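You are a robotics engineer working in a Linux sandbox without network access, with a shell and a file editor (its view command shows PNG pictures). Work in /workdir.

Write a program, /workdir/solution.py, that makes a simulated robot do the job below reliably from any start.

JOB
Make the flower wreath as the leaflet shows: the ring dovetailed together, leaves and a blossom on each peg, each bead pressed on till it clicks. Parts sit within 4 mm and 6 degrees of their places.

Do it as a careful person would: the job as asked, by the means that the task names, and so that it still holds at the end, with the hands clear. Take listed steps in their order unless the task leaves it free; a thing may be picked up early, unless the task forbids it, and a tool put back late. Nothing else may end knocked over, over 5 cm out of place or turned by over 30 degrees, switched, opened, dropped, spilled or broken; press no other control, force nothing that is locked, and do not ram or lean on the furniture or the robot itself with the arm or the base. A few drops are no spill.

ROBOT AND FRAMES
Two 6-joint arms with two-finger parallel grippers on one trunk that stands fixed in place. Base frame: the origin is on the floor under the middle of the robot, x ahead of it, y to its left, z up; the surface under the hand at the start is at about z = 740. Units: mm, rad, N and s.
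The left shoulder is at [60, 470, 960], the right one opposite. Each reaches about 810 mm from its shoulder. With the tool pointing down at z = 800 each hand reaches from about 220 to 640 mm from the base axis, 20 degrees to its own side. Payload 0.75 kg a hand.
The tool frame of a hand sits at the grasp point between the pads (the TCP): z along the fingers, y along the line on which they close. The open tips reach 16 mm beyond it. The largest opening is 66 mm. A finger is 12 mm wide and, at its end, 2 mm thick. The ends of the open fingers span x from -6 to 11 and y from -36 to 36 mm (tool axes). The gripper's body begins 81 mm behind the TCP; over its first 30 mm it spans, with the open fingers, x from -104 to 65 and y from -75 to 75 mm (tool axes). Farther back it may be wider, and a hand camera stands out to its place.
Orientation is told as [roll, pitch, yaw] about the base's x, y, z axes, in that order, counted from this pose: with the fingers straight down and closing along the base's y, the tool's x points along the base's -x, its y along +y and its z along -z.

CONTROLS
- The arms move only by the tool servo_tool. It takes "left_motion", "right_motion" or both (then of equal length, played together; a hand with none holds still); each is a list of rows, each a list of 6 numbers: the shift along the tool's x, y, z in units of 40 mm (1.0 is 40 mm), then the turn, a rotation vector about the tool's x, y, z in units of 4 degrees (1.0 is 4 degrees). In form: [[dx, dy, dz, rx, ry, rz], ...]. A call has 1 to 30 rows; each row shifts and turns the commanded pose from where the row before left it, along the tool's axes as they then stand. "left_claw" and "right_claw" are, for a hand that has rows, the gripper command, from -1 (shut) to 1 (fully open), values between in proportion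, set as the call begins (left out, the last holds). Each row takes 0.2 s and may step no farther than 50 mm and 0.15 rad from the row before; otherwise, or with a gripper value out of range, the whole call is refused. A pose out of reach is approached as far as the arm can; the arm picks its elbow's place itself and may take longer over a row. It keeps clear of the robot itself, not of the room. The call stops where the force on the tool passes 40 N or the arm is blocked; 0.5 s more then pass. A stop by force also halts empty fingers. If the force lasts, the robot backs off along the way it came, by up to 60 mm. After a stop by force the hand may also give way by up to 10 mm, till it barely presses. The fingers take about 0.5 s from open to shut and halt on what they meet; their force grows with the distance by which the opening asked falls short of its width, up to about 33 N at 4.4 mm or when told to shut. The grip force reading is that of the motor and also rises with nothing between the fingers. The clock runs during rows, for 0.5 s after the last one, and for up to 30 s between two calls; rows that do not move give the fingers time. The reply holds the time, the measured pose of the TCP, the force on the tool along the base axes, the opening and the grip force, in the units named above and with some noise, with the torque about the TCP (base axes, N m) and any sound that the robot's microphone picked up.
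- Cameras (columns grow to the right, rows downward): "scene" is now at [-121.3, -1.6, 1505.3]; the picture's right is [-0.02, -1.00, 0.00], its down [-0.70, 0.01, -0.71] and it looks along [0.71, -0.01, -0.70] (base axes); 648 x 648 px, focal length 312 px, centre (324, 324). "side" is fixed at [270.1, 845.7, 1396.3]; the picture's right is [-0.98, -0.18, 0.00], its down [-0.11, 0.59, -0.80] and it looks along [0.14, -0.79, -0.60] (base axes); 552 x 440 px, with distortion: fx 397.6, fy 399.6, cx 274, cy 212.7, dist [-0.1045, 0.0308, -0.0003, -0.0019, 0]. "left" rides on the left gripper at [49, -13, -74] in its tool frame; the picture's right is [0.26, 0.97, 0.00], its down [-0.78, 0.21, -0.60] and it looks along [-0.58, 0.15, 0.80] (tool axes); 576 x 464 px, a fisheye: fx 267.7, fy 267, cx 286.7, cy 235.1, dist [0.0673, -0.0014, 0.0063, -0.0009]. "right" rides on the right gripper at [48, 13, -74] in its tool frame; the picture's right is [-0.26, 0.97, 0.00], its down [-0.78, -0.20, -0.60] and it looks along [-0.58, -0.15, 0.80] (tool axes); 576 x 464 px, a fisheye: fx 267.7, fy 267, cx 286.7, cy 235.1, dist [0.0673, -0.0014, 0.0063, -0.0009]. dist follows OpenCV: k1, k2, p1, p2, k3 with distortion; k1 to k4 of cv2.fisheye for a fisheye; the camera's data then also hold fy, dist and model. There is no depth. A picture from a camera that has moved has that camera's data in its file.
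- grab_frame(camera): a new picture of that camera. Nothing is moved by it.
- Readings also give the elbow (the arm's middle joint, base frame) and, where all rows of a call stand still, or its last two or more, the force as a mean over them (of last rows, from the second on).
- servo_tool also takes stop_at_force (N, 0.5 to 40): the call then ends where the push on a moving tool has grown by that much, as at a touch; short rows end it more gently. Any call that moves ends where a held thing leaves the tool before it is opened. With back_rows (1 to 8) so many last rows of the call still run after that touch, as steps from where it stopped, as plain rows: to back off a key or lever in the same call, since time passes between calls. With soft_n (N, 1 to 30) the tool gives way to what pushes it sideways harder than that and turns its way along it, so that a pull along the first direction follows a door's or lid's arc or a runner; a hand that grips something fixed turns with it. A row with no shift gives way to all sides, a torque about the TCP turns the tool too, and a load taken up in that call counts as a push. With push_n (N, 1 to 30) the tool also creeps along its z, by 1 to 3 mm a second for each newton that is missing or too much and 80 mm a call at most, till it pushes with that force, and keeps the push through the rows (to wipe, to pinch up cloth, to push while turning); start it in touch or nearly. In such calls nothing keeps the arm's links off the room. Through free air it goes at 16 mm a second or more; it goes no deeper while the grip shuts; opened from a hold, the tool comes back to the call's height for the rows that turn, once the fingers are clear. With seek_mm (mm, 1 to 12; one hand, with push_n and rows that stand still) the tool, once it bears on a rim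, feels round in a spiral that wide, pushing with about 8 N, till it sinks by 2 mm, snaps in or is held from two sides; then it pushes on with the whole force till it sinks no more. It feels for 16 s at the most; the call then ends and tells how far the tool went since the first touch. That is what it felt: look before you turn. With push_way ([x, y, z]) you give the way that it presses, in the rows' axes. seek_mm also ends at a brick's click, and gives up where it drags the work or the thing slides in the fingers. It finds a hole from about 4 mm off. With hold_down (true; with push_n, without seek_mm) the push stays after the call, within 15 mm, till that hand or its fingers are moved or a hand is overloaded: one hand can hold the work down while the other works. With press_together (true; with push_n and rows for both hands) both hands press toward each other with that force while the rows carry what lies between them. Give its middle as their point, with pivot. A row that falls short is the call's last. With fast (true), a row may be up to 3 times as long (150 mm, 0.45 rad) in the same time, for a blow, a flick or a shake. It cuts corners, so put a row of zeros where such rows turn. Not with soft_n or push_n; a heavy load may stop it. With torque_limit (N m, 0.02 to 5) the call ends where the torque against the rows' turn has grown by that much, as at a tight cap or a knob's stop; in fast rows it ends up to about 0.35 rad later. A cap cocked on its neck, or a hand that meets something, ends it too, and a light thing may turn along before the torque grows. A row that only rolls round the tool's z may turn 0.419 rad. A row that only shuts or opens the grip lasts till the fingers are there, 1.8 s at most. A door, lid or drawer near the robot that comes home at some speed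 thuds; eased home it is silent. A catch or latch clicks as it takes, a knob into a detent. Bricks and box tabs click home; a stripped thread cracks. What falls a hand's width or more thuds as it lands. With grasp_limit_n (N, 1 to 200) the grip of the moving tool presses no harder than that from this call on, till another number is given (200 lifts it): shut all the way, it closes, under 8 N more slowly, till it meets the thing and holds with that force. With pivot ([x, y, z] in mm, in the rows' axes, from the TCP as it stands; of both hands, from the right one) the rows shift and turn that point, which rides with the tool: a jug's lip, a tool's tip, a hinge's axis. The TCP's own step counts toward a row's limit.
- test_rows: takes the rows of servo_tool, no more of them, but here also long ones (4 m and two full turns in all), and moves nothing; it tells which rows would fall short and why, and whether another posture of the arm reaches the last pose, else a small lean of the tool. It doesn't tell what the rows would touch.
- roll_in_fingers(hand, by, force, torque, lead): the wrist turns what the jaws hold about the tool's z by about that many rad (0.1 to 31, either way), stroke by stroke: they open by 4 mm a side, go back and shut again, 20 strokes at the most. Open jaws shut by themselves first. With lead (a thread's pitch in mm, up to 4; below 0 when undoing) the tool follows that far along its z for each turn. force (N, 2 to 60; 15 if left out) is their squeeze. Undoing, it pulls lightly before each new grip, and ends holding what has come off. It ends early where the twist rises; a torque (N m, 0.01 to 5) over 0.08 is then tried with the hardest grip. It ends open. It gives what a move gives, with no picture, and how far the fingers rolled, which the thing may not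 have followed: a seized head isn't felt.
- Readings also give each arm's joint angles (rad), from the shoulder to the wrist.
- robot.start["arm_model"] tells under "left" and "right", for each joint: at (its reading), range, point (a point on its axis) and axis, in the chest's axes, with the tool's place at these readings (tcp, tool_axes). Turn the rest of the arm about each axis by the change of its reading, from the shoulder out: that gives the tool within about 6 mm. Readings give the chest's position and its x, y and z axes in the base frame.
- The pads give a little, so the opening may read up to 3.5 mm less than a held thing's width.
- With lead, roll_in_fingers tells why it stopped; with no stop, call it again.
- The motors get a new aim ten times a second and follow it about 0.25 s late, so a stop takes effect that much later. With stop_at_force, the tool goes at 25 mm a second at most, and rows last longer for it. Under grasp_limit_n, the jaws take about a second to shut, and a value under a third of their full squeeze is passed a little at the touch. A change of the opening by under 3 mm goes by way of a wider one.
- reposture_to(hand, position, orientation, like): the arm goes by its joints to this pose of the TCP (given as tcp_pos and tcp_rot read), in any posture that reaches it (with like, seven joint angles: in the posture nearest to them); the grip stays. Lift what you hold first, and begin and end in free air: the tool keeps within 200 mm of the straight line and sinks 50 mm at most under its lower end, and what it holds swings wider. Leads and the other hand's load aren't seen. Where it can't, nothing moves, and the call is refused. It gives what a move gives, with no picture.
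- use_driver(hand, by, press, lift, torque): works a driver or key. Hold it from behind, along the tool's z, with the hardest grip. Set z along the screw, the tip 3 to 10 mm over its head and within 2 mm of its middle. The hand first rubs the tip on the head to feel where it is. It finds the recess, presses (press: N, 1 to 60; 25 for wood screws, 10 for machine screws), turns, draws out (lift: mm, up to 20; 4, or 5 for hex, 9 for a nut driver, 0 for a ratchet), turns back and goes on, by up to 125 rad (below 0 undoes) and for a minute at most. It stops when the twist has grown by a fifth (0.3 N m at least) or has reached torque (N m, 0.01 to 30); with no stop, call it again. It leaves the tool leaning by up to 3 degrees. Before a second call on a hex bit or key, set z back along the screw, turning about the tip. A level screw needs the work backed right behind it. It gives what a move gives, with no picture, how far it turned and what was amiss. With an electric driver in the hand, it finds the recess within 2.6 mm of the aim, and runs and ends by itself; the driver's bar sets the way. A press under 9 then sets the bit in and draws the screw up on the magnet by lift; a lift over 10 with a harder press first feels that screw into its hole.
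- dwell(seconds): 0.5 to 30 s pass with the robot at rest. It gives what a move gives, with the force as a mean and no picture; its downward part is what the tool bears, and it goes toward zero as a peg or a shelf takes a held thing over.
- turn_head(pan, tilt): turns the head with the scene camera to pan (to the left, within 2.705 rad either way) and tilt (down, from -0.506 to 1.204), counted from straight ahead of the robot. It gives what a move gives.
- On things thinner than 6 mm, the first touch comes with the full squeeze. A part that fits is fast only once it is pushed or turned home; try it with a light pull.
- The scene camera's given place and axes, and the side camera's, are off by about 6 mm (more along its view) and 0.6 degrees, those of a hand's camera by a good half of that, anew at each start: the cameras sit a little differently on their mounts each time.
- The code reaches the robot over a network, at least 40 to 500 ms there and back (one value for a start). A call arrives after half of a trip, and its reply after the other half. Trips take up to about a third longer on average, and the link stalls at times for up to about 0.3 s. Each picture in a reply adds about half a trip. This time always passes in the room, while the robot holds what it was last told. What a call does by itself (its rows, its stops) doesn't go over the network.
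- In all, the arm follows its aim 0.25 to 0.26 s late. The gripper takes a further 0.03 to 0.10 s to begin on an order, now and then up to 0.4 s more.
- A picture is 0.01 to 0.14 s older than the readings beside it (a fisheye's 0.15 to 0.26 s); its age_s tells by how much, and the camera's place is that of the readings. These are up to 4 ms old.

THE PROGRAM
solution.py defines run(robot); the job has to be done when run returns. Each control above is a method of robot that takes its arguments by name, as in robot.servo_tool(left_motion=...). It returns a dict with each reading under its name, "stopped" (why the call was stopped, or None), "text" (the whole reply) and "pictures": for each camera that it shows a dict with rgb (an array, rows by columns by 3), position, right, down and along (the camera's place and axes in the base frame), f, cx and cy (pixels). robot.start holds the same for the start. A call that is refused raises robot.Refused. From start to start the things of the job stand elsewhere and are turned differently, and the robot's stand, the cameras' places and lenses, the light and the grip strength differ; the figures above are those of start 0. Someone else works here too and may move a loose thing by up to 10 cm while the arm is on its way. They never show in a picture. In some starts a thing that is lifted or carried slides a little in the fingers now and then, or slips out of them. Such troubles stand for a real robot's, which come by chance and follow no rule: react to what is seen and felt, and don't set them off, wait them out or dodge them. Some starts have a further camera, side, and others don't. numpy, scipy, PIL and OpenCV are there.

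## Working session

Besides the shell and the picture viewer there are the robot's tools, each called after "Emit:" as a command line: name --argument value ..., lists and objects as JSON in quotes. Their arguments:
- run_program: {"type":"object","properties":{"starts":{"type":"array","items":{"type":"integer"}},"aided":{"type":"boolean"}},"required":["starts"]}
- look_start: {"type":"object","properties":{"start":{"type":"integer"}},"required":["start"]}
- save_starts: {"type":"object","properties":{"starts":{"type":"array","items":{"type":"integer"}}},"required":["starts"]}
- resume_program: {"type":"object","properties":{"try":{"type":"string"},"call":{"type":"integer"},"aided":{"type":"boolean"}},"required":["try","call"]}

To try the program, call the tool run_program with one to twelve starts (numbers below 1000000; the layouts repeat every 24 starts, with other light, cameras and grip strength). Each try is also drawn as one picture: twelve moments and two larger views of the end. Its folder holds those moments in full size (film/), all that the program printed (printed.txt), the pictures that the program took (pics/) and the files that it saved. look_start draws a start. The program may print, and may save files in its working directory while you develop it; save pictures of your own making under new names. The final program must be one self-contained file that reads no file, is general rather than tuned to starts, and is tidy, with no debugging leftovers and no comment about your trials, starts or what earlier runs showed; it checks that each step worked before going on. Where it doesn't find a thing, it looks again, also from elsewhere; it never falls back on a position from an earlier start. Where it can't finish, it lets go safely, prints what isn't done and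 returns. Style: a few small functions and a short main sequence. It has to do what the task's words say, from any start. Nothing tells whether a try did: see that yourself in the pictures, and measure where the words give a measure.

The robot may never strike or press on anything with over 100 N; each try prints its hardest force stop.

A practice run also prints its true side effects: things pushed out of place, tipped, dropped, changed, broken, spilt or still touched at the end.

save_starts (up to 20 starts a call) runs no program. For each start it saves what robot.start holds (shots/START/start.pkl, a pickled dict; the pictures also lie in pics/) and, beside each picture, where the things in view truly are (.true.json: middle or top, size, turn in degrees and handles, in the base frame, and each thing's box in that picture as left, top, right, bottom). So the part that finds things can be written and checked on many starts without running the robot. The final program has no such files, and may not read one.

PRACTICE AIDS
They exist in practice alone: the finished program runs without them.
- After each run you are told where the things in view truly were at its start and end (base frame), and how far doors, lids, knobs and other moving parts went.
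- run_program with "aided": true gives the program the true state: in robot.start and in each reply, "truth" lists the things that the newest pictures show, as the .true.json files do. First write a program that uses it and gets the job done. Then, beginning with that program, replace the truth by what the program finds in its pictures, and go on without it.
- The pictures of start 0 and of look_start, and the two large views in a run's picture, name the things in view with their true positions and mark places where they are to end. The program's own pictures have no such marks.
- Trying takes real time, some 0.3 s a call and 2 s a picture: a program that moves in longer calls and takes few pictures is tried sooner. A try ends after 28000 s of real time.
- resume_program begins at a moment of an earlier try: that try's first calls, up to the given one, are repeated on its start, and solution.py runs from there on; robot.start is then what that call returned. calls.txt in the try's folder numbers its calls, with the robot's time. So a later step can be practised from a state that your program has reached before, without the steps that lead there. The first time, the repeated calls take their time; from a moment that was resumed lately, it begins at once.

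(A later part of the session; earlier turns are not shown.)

View /workdir/tmp/m.png

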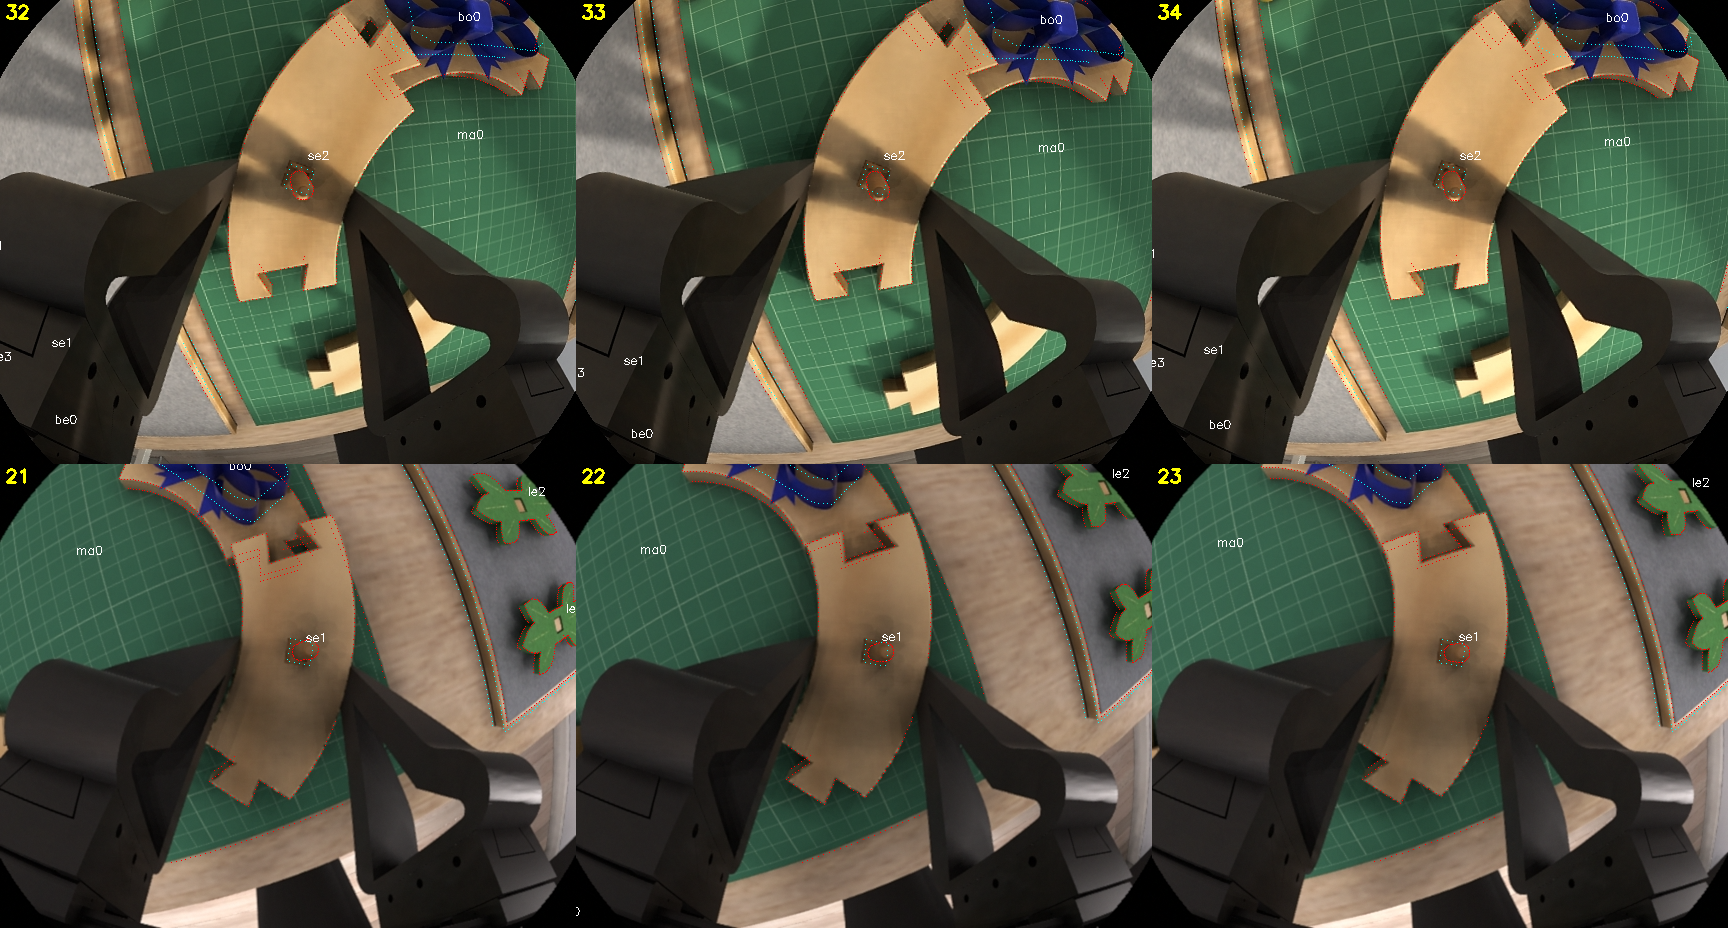

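```bash
cd /workdir && ls && wc -l src/*.py && cat src/a_geometry.py src/b_parts.py
```

```text
dev
log.txt
pics
runs
shots
solution.py
src
start0
tmp
  105 src/a_geometry.py
  163 src/b_parts.py
  202 src/c_vision.py
  231 src/d_arms.py
  311 src/e_world.py
  210 src/f_plan.py
  269 src/g_skills.py
  118 src/h_main.py
 1609 total
"""Makes the flower wreath.

The head camera finds the parts. The hand cameras then follow their edges, and one Kalman
filter keeps the poses of all parts together with the errors of the arms' readings.
Lengths are in mm and angles in rad; a pose is a 4 x 4 matrix.
"""
import collections
import itertools

import cv2
import numpy as np
from numpy import pi, radians
from numpy.linalg import inv, norm, solve

UP = np.array([0.0, 0.0, 1.0])


# ---------------------------------------------------------------------------- geometry

def pose(at=(0, 0, 0), turn=(0, 0, 0)):
    """The pose with this position and rotation vector."""
    T = np.eye(4)
    T[:3, :3] = cv2.Rodrigues(np.array(turn, float))[0]
    T[:3, 3] = at
    return T


def about(axis, angle):
    """A turn about the axis "x", "y" or "z"."""
    return pose(turn=np.eye(3)["xyz".index(axis)] * angle)


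def stepped(T, step):
    """T after a shift and a turn along its own axes."""
    return T @ pose(step[:3], step[3:])


def step_to(A, B):
    """The step that leads from A to B."""
    D = inv(A) @ B
    return np.r_[D[:3, 3], cv2.Rodrigues(D[:3, :3])[0].ravel()]


def raised(T, height):
    return pose((0, 0, height)) @ T


def apply(T, points):
    """The points moved by a pose, or by each of many poses."""
    return np.asarray(points) @ np.swapaxes(T[..., :3, :3], -1, -2) + (T[:3, 3] if T.ndim == 2 else T[:, None, :3, 3])


def adjoint(T):
    """Turns a small step in T's own frame into the same step in the frame that T is given in."""
    R = T[:3, :3]
    return np.block([[R, np.cross(T[:3, 3], R.T).T], [np.zeros((3, 3)), R]])


def unit(v):
    return v / (norm(v, axis=-1, keepdims=True) + 1e-12)


def polar(radius, angle):
    return np.stack([radius * np.cos(angle), radius * np.sin(angle)], -1)


def at_height(points, z):
    return np.concatenate([points, np.full(np.shape(points)[:-1] + (1,), z)], -1)


def yaw_of(T):
    return np.arctan2(T[1, 0], T[0, 0])


def tilt_of(T):
    return np.arccos(np.clip(T[..., 2, 2], -1, 1))


def flat(T, z):
    """T laid level at this height."""
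    return pose((T[0, 3], T[1, 3], z), yaw_of(T) * UP)


def grid(low, high, cell):
    return np.stack(np.meshgrid(*(np.arange(a, b + cell / 2, cell) for a, b in zip(low, high)), indexing="ij"), -1)


def along_loop(corners, count):
    """Evenly spaced places on a closed polygon: the corner before each, and the share of that side."""
    run = np.r_[0, np.cumsum(norm(np.roll(corners, -1, 0) - corners, axis=1))]
    places = np.interp((np.arange(count) + 0.5) / count * run[-1], run, np.arange(len(run)))
    return places.astype(int), (places % 1)[:, None]


def sample(image, pixels, outside=0):
    """The image's values at these (column, row) places, given as a list or as a grid."""
    grid = np.asarray(pixels, np.float32)
    values = cv2.remap(image, grid if grid.ndim == 3 else grid[None], None, cv2.INTER_LINEAR,
                       borderValue=outside)
    return values if grid.ndim == 3 else values[0]


def spread(xy, z, tilt, yaw):
    """The covariance of a pose from its deviations in mm and degrees."""
    return np.diag(np.r_[xy, xy, z, radians([tilt, tilt, yaw])] ** 2)
# ------------------------------------------------------------------ shapes of the parts

class Plate:
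    """A flat outline (counter-clockwise) between two heights. With no hue it only hides others."""

    def __init__(self, outline, low, high, hue=None):
        self.outline, self.low, self.high, self.hue = np.array(outline, float), low, high, hue
        sides = np.roll(self.outline, -1, 0) - self.outline
        corner, share = along_loop(self.outline, int(min(norm(sides, axis=1).sum() / 1.7, 400)))
        self.rim = self.outline[corner] + sides[corner] * share
        self.ways = at_height(unit(sides[corner]), 0)
        self.cell = max(0.25, np.ptp(self.outline) / 600)
        self.origin = self.outline.min(0) - 12
        filled = np.zeros(((np.ptp(self.outline, axis=0) + 24) / self.cell).astype(int)[::-1], np.uint8)
        cv2.fillPoly(filled, [np.int32((self.outline - self.origin) / self.cell * 16)], 1, shift=4)
        self.field = self.cell * (cv2.distanceTransform(1 - filled, cv2.DIST_L2, 5)
                                  - cv2.distanceTransform(filled, cv2.DIST_L2, 5))

    def beside(self, points):
        """How far the points lie outside the outline (12 mm at most)."""
        return np.minimum(sample(self.field, (points[..., :2] - self.origin) / self.cell, 12), 12)

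    def crossings(self, points, eye):
        """For the sight lines to the points: how far they miss the solid before the points, and at all."""
        way = unit(eye - points)
        run = (np.linspace(self.low, self.high, 5)[:, None] - points[:, 2]) / (way[:, 2] + 1e-9)
        miss = self.beside(points + run[..., None] * way)
        return np.where(run > 1.2, miss, 12).min(0), miss.min(0)

    def edges(self, pixels, eye):
        """Edge points, their normals in the picture, which are creases, and the side's width in pixels."""
        count = len(self.rim)
        points = np.vstack([at_height(self.rim, self.high), at_height(self.rim, self.low)])
        ways = np.tile(self.ways, (2, 1))
        places = pixels(points)
        normals = unit(pixels(points + 0.1 * ways) - places)[:, ::-1] * (-1, 1)
        facing = (eye - points)[:, 0] * ways[:, 1] > (eye - points)[:, 1] * ways[:, 0]
        side = facing * np.tile(abs(((places[:count] - places[count:]) * normals[:count]).sum(1)), 2)
        upper = np.arange(2 * count) < count
        keep = upper | (side > 3.5)
        return points[keep], normals[keep], (upper & (side > 1.5))[keep], side[keep]


class Lump(Plate):
    """The convex hull of some points."""

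    def __init__(self, points, hue):
        self.points = np.array(points, float)
        hull = cv2.convexHull(np.float32(self.points[:, :2]))[:, 0]
        super().__init__(hull, self.points[:, 2].min(), self.points[:, 2].max(), hue)

    def edges(self, pixels, eye, count=48):
        places = pixels(self.points)
        hull = cv2.convexHull(np.float32(places), returnPoints=False)[:, 0]
        corner, share = along_loop(places[hull], count)
        a, b = hull[corner], hull[(corner + 1) % len(hull)]
        normals = unit(places[b] - places[a])[:, ::-1] * (1, -1)
        return self.points[a] * (1 - share) + self.points[b] * share, normals, np.zeros(count, bool), np.zeros(count)


class Bore(Lump):
    """A hole that only shows from below."""

    def edges(self, pixels, eye):
        return super().edges(pixels, eye, 20 * int(unit(eye)[2] < -0.3))


def lathe(profile):
    return np.vstack([at_height(polar(r, np.arange(32) * pi / 16), z) for r, z in profile])


def oblong(x, y):
    return np.array([(x, y), (-x, y), (-x, -y), (x, -y)]) / 2


def disc(radius, at=(0, 0)):
    return polar(radius, np.arange(16) * pi / 8) + at


def segment_outline():
    """A sixth of the ring about its peg, x outward: the socket lies at +y, the tab at -y."""
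    def end(sign, corners):
        return apply(about("z", sign * pi / 6), at_height(np.array(corners) + (RING, 0), 0))[:, :2]
    socket = end(1, [(6.6, -0.3), (10.1, -12.6), (-10.1, -12.6), (-6.6, -0.3)])
    tab = end(-1, [(-5.9, 0.3), (-9.5, -12), (9.5, -12), (5.9, 0.3)])
    outer, inner = (polar(r, np.linspace(-1, 1, 21) * (pi / 6 - 0.3 / r)) for r in (RING + 21, RING - 21))
    return np.vstack([outer, socket, inner[::-1], tab]) - (RING, 0)


def leaf_outline():
    quarter = np.array([(47, 0), (42.9, 3.6), (38, 6.7), (33.1, 8.4), (29.1, 8.8), (31.8, 12.2), (33.8, 16.6),
                        (35.2, 21.2), (30, 22.1), (24.8, 22.3), (19.5, 20.7), (14.7, 16.8), (10.3, 10.2)])
    half = np.vstack([quarter, (quarter * (-1, 1))[:0:-1]])
    return np.vstack([half, -half]) * 1.005


def petal_outline(tip, long, wide, turn):
    """Five ellipses with these half axes, reaching out to the radius tip."""
    angle = radians(np.linspace(-36, 36, 15)[:-1])
    middle = tip - long
    a, b = (np.cos(angle) / long) ** 2 + (np.sin(angle) / wide) ** 2, middle * np.cos(angle) / long ** 2
    radius = (b + np.sqrt(b * b - a * ((middle / long) ** 2 - 1))) / a
    return np.vstack([polar(radius, angle + turn + k * 2 * pi / 5) for k in range(5)])


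RING = 95
TABLE, MAT, PEG_TOP = 740, 743, 30
BLOSSOM_ORDER = ("blue", "purple", "pink", "purple", "blue")
BOARD = Plate(segment_outline(), 0, 8.7, "wood")
RIBBON = Plate([(15, 28), (10, 34), (-9, 34), (-13, 27), (-13, -27), (-9, -34), (10, -34), (15, -28)], 9, 26)
BEAD = Lump(lathe([(7.3, -7), (7.75, -4.4), (8, -1.9), (8, 0.8), (7.6, 3.1), (6.8, 4.7), (5.6, 5.8), (3.8, 6.5),
                   (0.5, 6.9)]), "yellow")
SHAPES = {
    "mat": [Plate(oblong(340, 270), 2.5, 3, "mat")],
    "tray": [Plate(oblong(334, 294), 9.9, 10, "felt"), Plate(oblong(340, 300), 0, 9.5)],
    "foot": [Plate(oblong(40, 420), 0, 0, "felt")],
    "leaflet": [Plate(oblong(300, 430), 0, 2)],
    "bow": [BOARD, RIBBON, Plate(oblong(16, 20) + (30, 0), 3, 6)],
    "segment": [BOARD, Lump(lathe([(2.9, 14), (2.9, 28.1), (1.8, 30)]), "peg"), Plate(oblong(8, 8), 9, 14)],
    "leaf": [Plate(leaf_outline(), 0, 4, "green")],
    "bead": [BEAD, Bore(lathe([(3.4, -6.5)]), "black")],
    **{hue: [Plate(petal_outline(28, 13.6, 10.9, 0), 0, 3, hue),
             Plate(petal_outline(19.15, 9.1, 7.3, pi / 5), 3, 6, hue)] for hue in set(BLOSSOM_ORDER)},
}
SETS = {"bow": 1, "segment": 5, "leaf": 5, "blue": 2, "purple": 2, "pink": 1, "bead": 5}
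RESTING = {**dict.fromkeys(SETS, TABLE + 20), "mat": TABLE, "tray": TABLE, "bow": MAT, "segment": TABLE + 5,
           "bead": TABLE + 10}
SEATS = {**dict.fromkeys(BLOSSOM_ORDER, pose((0, 0, 14))), "bow": pose(), "segment": pose(),
         "leaf": pose((0, 0, 10), pi / 2 * UP), "bead": pose((0, 0, 27))}
PLACES = {**dict.fromkeys(SETS, (1, 2, 3, 4, 5)), "bow": (0,), "blue": (1, 5), "purple": (2, 4), "pink": (3,)}
AREA = [((250, -720), (800, 800)), ((380, -520), (580, 560))]
LAYERS = {**dict.fromkeys(BLOSSOM_ORDER, 2), "bow": 0, "segment": 0, "leaf": 1, "bead": 3}
BEAD_LIES = [pose(), about("y", pi)] + [about("z", k * pi / 5) @ about("y", tilt) for k in range(10) for tilt in (1.6, 2.1, 2.6)]
SYMMETRY = {"leaf": 2, "blue": 5, "purple": 5, "pink": 5}

# One finger, from the middle of its tip's inner edge: x toward the camera, y outward, z ahead.
TIP = np.array([(4.95, 0, 0), (-4.95, 0, 0), (4.95, 1.63, 0), (-10.35, 1.5, -15.55), (8.03, 8.67, -15.55),
                (-8.35, 4.67, -15.55)])
FINGER = np.array([(5, 0, 0), (-5, 0, 0), (5, 1.7, 0), (-5, 1.7, 0), (16, 5, -55), (16, 27, -55), (-29, 7, -72),
                   (-29, 30, -72), (16, 7, -75), (16, 30, -75)])
KNUCKLE = np.array([(x, y, z) for x, z in ((17, -55), (23, -61), (25, -68), (21, -75), (-20, -100))
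                    for y in (6, 28)])


def round_ring(angle):
    """From a segment's frame to the frame that much farther round the ring."""
    return pose((-RING, 0, 0), angle * UP) @ pose((RING, 0, 0))


def spins(kind):
    """The turns about its axis that leave a part as it was."""
    count = 12 if kind == "bead" else SYMMETRY.get(kind, 1)
    return np.array([about("z", 2 * pi * k / count) for k in range(count)])


def joint(way):
    """Two points in the dovetail toward the next (1) or the former (-1) segment."""
    return apply(round_ring(way * pi / 6), [(-8, -6, 0), (8, -6, 0)])


def bead_height(tilt):
    """How high a bead's middle lies when its axis leans that far."""
    return -apply(about("y", tilt), BEAD.points)[:, 2].min()
```

```bash
cd /workdir && cat src/c_vision.py
```

```text
# ----------------------------------------------------------------------------- pictures

# Colours as (log red/green, log green/blue), counted from the grey of the trays' felt.
HUES = {"wood": (0.21, 0.38), "peg": (0.32, 0.46), "green": (-0.45, 0.59), "mat": (-0.45, 0.24),
        "blue": (-0.30, -0.16), "purple": (0.36, -0.39), "pink": (0.42, -0.12), "navy": (0, -0.8),
        "yellow": (0.13, 0.72), "table": (0.17, 0.23)}
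GAMMA = 2.2


def chroma(rgb):
    """The colour without its brightness. Highlights, which a camera flattens, are stretched again."""
    levels = np.log(rgb + 4.0 + np.maximum(rgb - 200, 0) ** 2 / 50)
    return levels[..., :2] - levels[..., 1:]


def camera_pose(picture):
    """The camera's pose as the robot reads it."""
    u, _, v = np.linalg.svd(np.array([picture["right"], picture["down"], picture["along"]], float).T)
    T = pose(picture["position"])
    T[:3, :3] = u @ v
    return T


class View:
    """A picture with its lens, the pose it was taken from, its colour cast and its blind parts."""

    def __init__(self, picture, T, cast):
        self.rgb, self.T, self.cast = np.float32(picture["rgb"]), T, cast
        self.focal = np.array([picture["f"], picture.get("fy", picture["f"])])
        self.centre = np.array([picture["cx"], picture["cy"]])
        self.fisheye = picture.get("model") == "fisheye"
        self.bend = np.r_[1, picture.get("dist", [])[:4 if self.fisheye else 2]][::-1]
        self.blind = cv2.dilate(np.uint8(cv2.blur(self.rgb.max(2), (5, 5)) < 5), np.ones((15, 15)))

    def pixels(self, points, T=None):
        """Where points show, given in the frame T or else in the base frame."""
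        seen = apply(inv(self.T) if T is None else inv(self.T) @ T, points)
        off = np.hypot(seen[..., 0], seen[..., 1]) + 1e-9
        angle = np.arctan2(off, seen[..., 2])
        angle = angle if self.fisheye else np.tan(np.minimum(angle, 1.4))
        radius = angle * np.polyval(self.bend, np.minimum(angle, 1.5) ** 2)
        return seen[..., :2] * (radius / off)[..., None] * self.focal + self.centre

    def rays(self, pixels):
        """The sight lines through these pixels, along the base axes."""
        flat = (pixels - self.centre) / self.focal
        angle = radius = norm(flat, axis=-1, keepdims=True)
        for _ in range(10):
            angle = radius / np.polyval(self.bend, angle ** 2)
        angle = angle if self.fisheye else np.arctan(angle)
        return np.concatenate([unit(flat) * np.sin(angle), np.cos(angle)], -1) @ self.T[:3, :3].T

    def shows(self, pixels):
        return sample(self.blind, pixels, 1) == 0

    def likeness(self, rgb, hue):
        """How well colours match a hue, from 0 to 1."""
        if hue == "black":
            return np.clip(1.2 - rgb.mean(-1) / 130, 0, 1)
        colour = chroma(rgb) - self.cast
        if hue == "felt":
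            return np.clip(1.25 - norm(colour, axis=-1) / 0.25, 0, 1)
        a, b = np.array(HUES[hue]) / np.dot(HUES[hue], HUES[hue])
        along, across = colour @ (a, b), abs(colour @ (-b, a))
        return np.clip(np.minimum(along - 1.5 * across, 9 if hue == "yellow" else 5 - 2 * along), 0, 1)


def find_edges(view, solid, T, others, reach):
    """Seeks the solid's edges up to reach pixels from where they should show.

    others are (solid, pose) pairs that may hide it. Gives for each edge point that should show:
    the point, its normal, the pixel found, its weight (0 if none) and whether it must be found.
    """
    eye = view.T[:3, 3]
    points, normals, faint, side = solid.edges(lambda p: view.pixels(p, T), apply(inv(T), eye))
    places = view.pixels(points, T)
    if not len(points):
        return points, normals, places, side, faint
    visible = view.shows(places + 3 * normals) & view.shows(places - 3 * normals)
    if type(solid) is Plate:
        visible &= solid.crossings(points, apply(inv(T), eye))[0] > -0.4
    for other, where in others:
        before, anywhere = other.crossings(apply(inv(where) @ T, points), apply(inv(where), eye))
        visible &= before > 0.8
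        if other.hue == solid.hue or {other.hue, solid.hue} == {"wood", "peg"}:
            faint |= anywhere < 1.5
    points, normals, faint, side, places = (a[visible] for a in (points, normals, faint, side, places))
    if not len(points):
        return points, normals, places, side, faint
    run = np.arange(-reach - 2, reach + 2.1, 0.5)
    rgb = sample(view.rgb, places[:, None] + normals[:, None] * run[:, None])
    match, run = view.likeness(rgb, solid.hue), run[4:-4]
    light = rgb ** GAMMA
    change, contrast = rgb[:, 2:-6] - rgb[:, 6:-2], norm(light[:, 2:-6] - light[:, 6:-2], axis=-1)
    right_way = np.where(faint[:, None], (change.sum(-1) > 0) | (solid.hue == "peg"),
                         np.clip(5 * (match[:, :-8] - match[:, 8:]), 0, 1))
    near = abs(run) <= np.where((side > 3.5) & (reach < 6), side / 2, reach)[:, None]
    score = norm(change, axis=-1) * np.clip(2 * match[:, :-8] - 0.5, 0, 1) * right_way * near
    rows, peak = np.arange(len(points)), score.argmax(1)
    for _ in range(3):
        peak = peak.clip(1, len(run) - 2)
        a, b, c = (contrast[rows, peak + k] for k in (-1, 0, 1))
        offset = run[peak] + 0.25 * (c - a) / np.maximum(2 * b - a - c, abs(c - a) + 1e-6)
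        peak += np.argmax([a, b, c], 0) - 1
    found = (score.max(1) > 8) & (b >= a) & (b >= c)
    weight = found * np.where(faint, 0.05 if solid.hue == "peg" else 0.3, 1) / (1 + (side * (side <= 3.5)) ** 2)
    return points, normals, places + normals * offset[:, None], weight, ~faint


class Fit:
    """The pose near T in which the solids best match the picture's edges.

    prior is T's covariance and guess a better pose to begin with. share is the part of the
    outline that was found again; (weight, pull) is the measurement in information form.
    """

    def __init__(self, view, solids, T, prior, others=(), guess=None):
        self.step = np.zeros(6) if guess is None else step_to(T, guess)
        scale = view.focal[0] / norm(T[:3, 3] - view.T[:3, 3])
        doubt = 3 * scale * np.sqrt(prior[0, 0] + prior[1, 1] + prior[5, 5] * abs(solids[0].outline).max() ** 2 / 2)
        first = np.clip(doubt, 3, max(3, min(16, 8 * scale))) if guess is None else max(3, min(7, 3 * scale))
        for reach in [r for r in (16, 11, 7, 5, 3) if r <= first] + [2]:
            now = stepped(T, self.step)
            edges = [find_edges(view, s, now, [(o, now) for o in solids if o is not s] + list(others), reach)
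                     for s in solids if s.hue]
            points, normals, found, trust, needed = (np.concatenate(column) for column in zip(*edges))
            self.hits = self.share = self.merit = 0
            if (trust > 0).sum() < 8:
                return
            for _ in range(3):
                miss = self.improve(view, T, prior, points, normals, found, trust, reach)
        self.T = stepped(T, self.step)
        hit = (trust > 0) & (abs(miss) < 1.1)
        self.hits, self.share = int(hit.sum()), (hit & needed).sum() / max(needed.sum(), 1)
        self.merit = self.hits * self.share

    def improve(self, view, T, prior, points, normals, found, trust, reach):
        """One robust Gauss-Newton step. Gives each edge's miss in pixels."""
        nudges = np.vstack([np.zeros(3), 0.01 * np.eye(3)])[:, None]
        misses = ((view.pixels(points + nudges, stepped(T, self.step)) - found) * normals).sum(-1)
        miss, slope = misses[0], (misses[1:] - misses[0]).T / 0.01
        J = np.c_[slope, np.cross(points, slope)]
        trust = trust / (1 + (4 * miss / reach) ** 2)
        trust = trust / ((0.15 * reach) ** 2 * max(1, trust.sum() / 25))
        self.weight = (J.T * trust) @ J
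        self.pull = self.weight @ self.step - J.T @ (trust * miss)
        self.step = solve(self.weight + inv(prior), self.pull)
        return miss


def best_fit(view, solids, T, prior, others, guesses):
    """The best fit from any of the guesses. A segment that fits poorly is also tried slid, tipped and shifted."""
    fit = max((Fit(view, solids, T, prior, others, guess) for guess in guesses), key=lambda fit: fit.merit)
    for _ in range(2):
        if solids[0] is not BOARD or not 0.3 < fit.share < 0.8:
            break
        away = pose(5 * unit((fit.T - view.T)[:3, 3] * (1, 1, 0)))
        guesses = [shift @ fit.T @ change for shift in (pose(), away)
                   for change in (pose(), round_ring(0.09), round_ring(-0.09), about("y", 0.2), about("y", -0.2))]
        fit = max([fit] + [Fit(view, solids, T, prior, others, guess) for guess in guesses], key=lambda fit: fit.merit)
    return fit


def slopes_of(image, blur):
    return np.dstack(np.gradient(cv2.GaussianBlur(np.float32(image), (0, 0), blur)))


def search(view, kind, low, high, z, count):
    """The count best places for a thing that lies flat at height z, between the corners low and high.

    Gives (score, pose) pairs, best first. The score is the share of the outline where its colour ends.
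    """
    solid = SHAPES[kind][0]
    cell = 2 if solid is BOARD else 1.5 if kind in SETS else 4
    half = int((norm(solid.outline, axis=1).max() + 8) / cell)
    axes = [np.arange(a - half * cell, b + (half + 1) * cell, cell) for a, b in zip(low, high)]
    pixels = view.pixels(at_height(np.stack(np.meshgrid(*axes), -1), z + solid.high * (kind != "bead")))
    rgb, shown = sample(view.rgb, pixels), view.shows(pixels)
    match = view.likeness(rgb, solid.hue)
    slopes = slopes_of(match, 1)
    inside = np.clip(2.5 * cv2.dilate(match, np.ones((5, 5))) - 0.5, 0, 1)
    slopes *= (inside * cv2.erode(np.uint8(shown), None) / (norm(slopes, axis=-1) + 0.02))[..., None]
    if kind not in SETS:
        yaws = radians(np.arange(-12.5, 13, 2.5))
    else:
        yaws = [0] if kind == "bead" else np.arange(0, 2 * pi / SYMMETRY.get(kind, 1), radians(7.5))
    best, turn = -np.inf, 0.0
    for yaw in yaws:
        stamp = np.zeros((2 * half + 1,) * 2, np.float32)
        outline = apply(about("z", yaw), at_height(solid.outline, 0))[:, :2]
        stamp = slopes_of(cv2.fillPoly(stamp, [np.int32((outline / cell + half) * 16)], 1, shift=4), 0.7)
        score = cv2.matchTemplate(slopes, stamp / norm(stamp, axis=-1).sum(), cv2.TM_CCORR)
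        best, turn = np.maximum(best, score), np.where(score > best, yaw, turn)
    if solid is BOARD:
        ribbon = cv2.dilate(np.float32(view.likeness(rgb, "navy") > 0.3) * shown, np.ones((4, 4)))
        best *= (cv2.GaussianBlur(ribbon, (0, 0), 15 / cell)[half:-half, half:-half] > 0.08) == (kind == "bow")
    places = []
    for _ in range(count):
        _, score, _, (column, row) = cv2.minMaxLoc(best)
        places.append((score, pose((axes[0][column + half], axes[1][row + half], z), UP * turn[row, column])))
        cv2.circle(best, (column, row), int(0.8 * np.ptp(solid.outline, axis=0).min() / cell), -9, -1)
    return places
```

```bash
cd /workdir && cat src/d_arms.py
```

```text
# --------------------------------------------------------------------------------- arms

UPPER_ARM, FOREARM, WRIST = np.array([59.55, 0, 300]), 300, 199.75
STRAIGHT = np.arctan2(UPPER_ARM[0], UPPER_ARM[2])
DOWN = np.diag([-1.0, 1, -1, 1])
TIPS = pose((4.3, 0, 15.55))
LOWEST, HIGHEST = np.array([(-1.5, -0.8, 0.42, -2.9, 0.35, -2.9), (1.5, 1.19, 2.7, 2.9, 2.1, 2.9)])
SPARE = np.array([0.3, 0.03, 0.12, 0.13, 0.08, 0.13])


class Trouble(Exception):
    """A step did not work out."""


class Lost(Trouble):
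    """A thing is not where it was thought to be."""

    def __init__(self, thing):
        super().__init__(f"the {thing.kind} does not show where it was")
        self.thing = thing


def chain(q):
    """The tool's pose, seen from the shoulder, at these joint angles."""
    return (about("z", q[0]) @ about("y", q[1]) @ pose(UPPER_ARM, (0, q[2], 0)) @ about("z", q[3])
            @ pose(FOREARM * UP, (0, q[4], 0)) @ pose(WRIST * UP, q[5] * UP))


def unchain(T):
    """The joint angles for one pose of the tool or for many."""
    x, y, z = (T[..., :3, 3] - WRIST * T[..., :3, 2]).T
    upper = norm(UPPER_ARM)
    bend = np.arccos(np.clip((x * x + y * y + z * z - upper ** 2 - FOREARM ** 2) / (2 * upper * FOREARM), -1, 1))
    swing = np.arctan2(y, x)
    lean = np.arctan2(np.hypot(x, y), z) - np.arctan2(FOREARM * np.sin(bend), upper + FOREARM * np.cos(bend))
    along = at_height(polar(np.sin(lean + bend), swing), 0) + np.multiply.outer(np.cos(lean + bend), UP)
    across = at_height(polar(1, swing + pi / 2), 0)
    R = np.stack([np.cross(across, along), across, along], -2) @ T[..., :3, :3]
    return np.stack([swing, lean - STRAIGHT, bend + STRAIGHT, np.arctan2(R[..., 1, 2], R[..., 0, 2]),
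                     tilt_of(R), np.arctan2(R[..., 2, 1], -R[..., 2, 0])], -1)


def loads(q):
    """The part of its greatest load that each joint bears."""
    _, shoulder, elbow, roll, wrist, _ = q.T
    out, up = np.sin(shoulder + elbow), np.cos(shoulder + elbow)
    return np.stack([0 * out, np.sin(shoulder + STRAIGHT), out, out * np.sin(roll) * np.sin(wrist),
                     out * np.cos(roll) * np.cos(wrist) + up * np.sin(wrist), 0 * out], -1)


def friction(q):
    """By how much the command leads each joint when that turns backward, and when forward."""
    middle = np.array([0, -16 - 16 * loads(q)[1], -4, -0.5, 0, 0])
    play = np.array([2.9, 16 + 5 * loads(q)[1], 6, 2.3, 3.7, 3.4])
    return np.array([middle - play, middle + play]) / 1000


def both_fingers(points, opening):
    return [(points + (0, opening / 2, 0)) * (1, side, 1) for side in (1, -1)]


class Head:
    """The scene camera and the errors of its given pose."""

    def __init__(self, robot, belief):
        self.robot, self.errors, self.cast, self.read = robot, np.zeros(6), np.zeros(2), None
        belief.add(self, spread(6, 10, 0.7, 0.7))

    def correct(self, change):
        self.errors += change

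    def eye(self):
        return stepped(self.read, self.errors)

    def slopes(self):
        return np.eye(6)

    def view(self):
        picture = self.robot.grab_frame(camera="scene")["pictures"]["scene"]
        self.read = camera_pose(picture)
        return View(picture, self.eye(), self.cast)


class Arm:
    """An arm with its camera. The hand's frame lies between the finger tips.

    The errors are six each of: joint offsets, sag, base pose, hand pose, and a rest that
    changes with the posture.
    """
    REST = spread(0.9, 0.9, 0.25, 0.25)
    DOUBT = np.diag(np.r_[[0.06 ** 2] * 6, [0.02 ** 2] * 6, np.diag(spread(5, 5, 0.5, 0.5)),
                          np.diag(spread(1.5, 1.5, 0.4, 0.4)), np.diag(REST)])

    def __init__(self, robot, belief, side):
        self.robot, self.belief, self.side, self.sign = robot, belief, side, 1 if side == "left" else -1
        self.shoulder = pose((60, 470 * self.sign, 960))
        self.errors, self.cast, self.held, self.parked = np.zeros(30), np.zeros(2), None, False
        belief.add(self, self.DOUBT)
        tool = self.tool_in(robot.start)
        self.given_mount = inv(tool) @ camera_pose(robot.start["pictures"][side])
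        self.mount = inv(TIPS) @ self.given_mount
        self.q = self.command = unchain(inv(self.shoulder) @ tool)
        self.trim, self.opening = np.zeros((2, 6)), robot.start[side + "_gripper_width"]

    def correct(self, change):
        self.errors += change

    def hand(self, q=None, errors=None):
        """The hand's true pose at these joint readings."""
        q = self.q if q is None else q
        offset, sag, base, tool, rest = (self.errors if errors is None else errors).reshape(5, 6)
        return stepped(stepped(self.shoulder, base) @ chain(q + offset + sag * loads(q)) @ TIPS, tool + rest)

    def joints_for(self, hands):
        offset, sag, base, tool, rest = self.errors.reshape(5, 6)
        q = unchain(inv(stepped(self.shoulder, base)) @ hands @ inv(stepped(TIPS, tool + rest))) - offset
        return q - sag * loads(q - sag * loads(q))

    def strain(self, hands):
        """How awkward these poses are for the arm; infinite where it does not reach."""
        q = self.joints_for(hands)
        q[:, 2] += min(0, self.errors[2] + self.errors[8] + 0.05)
        room = np.minimum(q - LOWEST, HIGHEST - q)
        nearness = np.exp(-room.clip(0) / (0.1, 0.05, 0.3, 0.15, 0.15, 0.15))
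        return np.where(room.min(1) > 0, nearness @ (1, 2, 5, 1, 2, 1), np.inf)

    def reaches(self, hand):
        q = self.joints_for(hand)
        return (q > LOWEST - SPARE).all() and (q < HIGHEST + SPARE).all()

    def eye(self):
        return self.hand() @ self.mount

    def slopes(self):
        """The camera's step for a unit of each error."""
        hand = self.hand()
        steps = [step_to(hand, self.hand(errors=self.errors + change)) for change in 1e-3 * np.eye(30)]
        return adjoint(inv(self.mount)) @ np.transpose(steps) * 1e3

    def tool_in(self, reply):
        roll, pitch, yaw = reply[self.side + "_tcp_rot"]
        return pose(reply[self.side + "_tcp_pos"], yaw * UP) @ about("y", pitch) @ about("x", roll) @ DOWN

    def note(self, tool):
        """Takes in a new reading of the tool's pose."""
        q = unchain(inv(self.shoulder) @ tool)
        kept = np.exp(-norm(q - self.q) / 0.8)
        self.errors[24:] *= kept
        self.belief.fade(self.span[24:], kept, self.REST)
        self.q = q

    def view(self):
        picture = self.robot.grab_frame(camera=self.side)["pictures"][self.side]
        self.note(camera_pose(picture) @ inv(self.given_mount))
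        return View(picture, self.eye(), self.cast)

    def hide_hand(self, view):
        view.blind[int(0.86 * len(view.blind)):] = 1
        for points in both_fingers(FINGER, self.opening) + both_fingers(KNUCKLE, self.opening):
            between = np.vstack([np.linspace(a, b, 6) for a, b in itertools.combinations(points, 2)])
            hull = cv2.convexHull(np.int32(view.pixels(between, self.hand())))
            cv2.fillPoly(view.blind, [hull], 1)
            cv2.polylines(view.blind, [hull], True, 1, 5)

    def find_fingers(self, view):
        """Measures how the camera sits on the hand, from where it shows the finger tips."""
        tips, hand = [Lump(points, "black") for points in both_fingers(TIP, self.opening)], self.hand()
        prior = adjoint(self.mount) @ spread(3, 3, 0.35, 0.35) @ adjoint(self.mount).T
        guesses = [hand @ pose((x, y, 0)) for x in range(-12, 13, 3) for y in range(-9, 10, 3)]
        fit = max((Fit(view, tips, hand, prior, guess=guess) for guess in guesses), key=lambda fit: fit.hits)
        if fit.share > 0.45:
            self.mount = inv(fit.T) @ view.T
        return fit.share > 0.45

    def reposture(self, q):
        """Goes by the joints through free air. The commanded pose is known afresh after that."""
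        tool = self.shoulder @ chain(q)
        R = tool @ DOWN
        angles = [np.arctan2(R[2, 1], R[2, 2]), -np.arcsin(R[2, 0]), yaw_of(R)]
        like = np.insert(q * (-self.sign, 1, 1, -self.sign, 1, -self.sign), 2, 0)
        self.robot.reposture_to(hand=self.side, position=tool[:3, 3].tolist(),
                                orientation=np.array(angles).tolist(), like=like.tolist())
        self.command = q
        self.send([q])

    def send(self, commands, opening=None):
        """Plays these commanded joint angles, one a row. Gives the text of the replies."""
        claw = {} if opening is None else {self.side + "_claw": float(np.clip(opening / 33 - 1, -1, 1))}
        text, self.parked = "", False
        for first in range(0, len(commands), 30):
            poses = [chain(q) for q in [self.command, *commands[first:first + 30]]]
            rows = [step_to(a, b) / np.repeat([40, radians(4)], 3) for a, b in zip(poses, poses[1:])]
            reply = self.robot.servo_tool(**{self.side + "_motion": np.array(rows).tolist()}, **claw)
            self.command, self.opening = commands[:first + 30][-1], reply[self.side + "_gripper_width"]
            self.note(self.tool_in(reply))
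            text += reply["text"]
            if reply["stopped"] or "out of reach" in text:
                self.command = self.q
                raise Trouble(f"the {self.side} arm stopped: {reply['stopped'] or 'out of reach'}")
        return text

    def follow(self, path, opening=None, rest=2, free=True):
        """Goes through these joint readings, with the command ahead of each joint by its friction.

        What a move through free air falls short by goes into the friction's trim.
        """
        rows, reached = [self.command], self.q
        for q in np.clip(path, LOWEST - SPARE, HIGHEST + SPARE):
            backward, forward = friction(q) + self.trim
            way = np.tanh((q - reached) / 0.0007)
            command = q + (forward + backward + way * (forward - backward)) / 2
            step = step_to(chain(rows[-1]), chain(command))
            count = 1 + int(max(norm(step[:3]) / 45, norm(step[3:]) / 0.135))
            rows.extend(np.linspace(rows[-1], command, count + 1)[1:])
            reached = np.clip(reached, command - forward, command - backward)
        text = self.send(rows[1:] + rows[-1:] * rest, opening)
        if free:
            self.trim += (0.15 + np.outer((-0.05, 0.05), way)) * (abs(way) > 0.9) * np.clip(q - self.q, -0.006, 0.006)
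            self.trim -= 0.02 * (self.trim - self.trim.mean(0))
        return text

    def glide(self, hand, pace=15, **options):
        """Moves the hand in a straight line, by pace mm a row."""
        start = self.hand()
        step = step_to(start, hand)
        shares = np.linspace(0, 1, 2 + int(max(norm(step[:3]), 200 * norm(step[3:])) / pace))[1:]
        return self.follow([self.joints_for(stepped(start, step * share)) for share in shares], **options)

    def grip(self, opening):
        """Moves the fingers alone."""
        self.send([self.command] * 3, opening)
```

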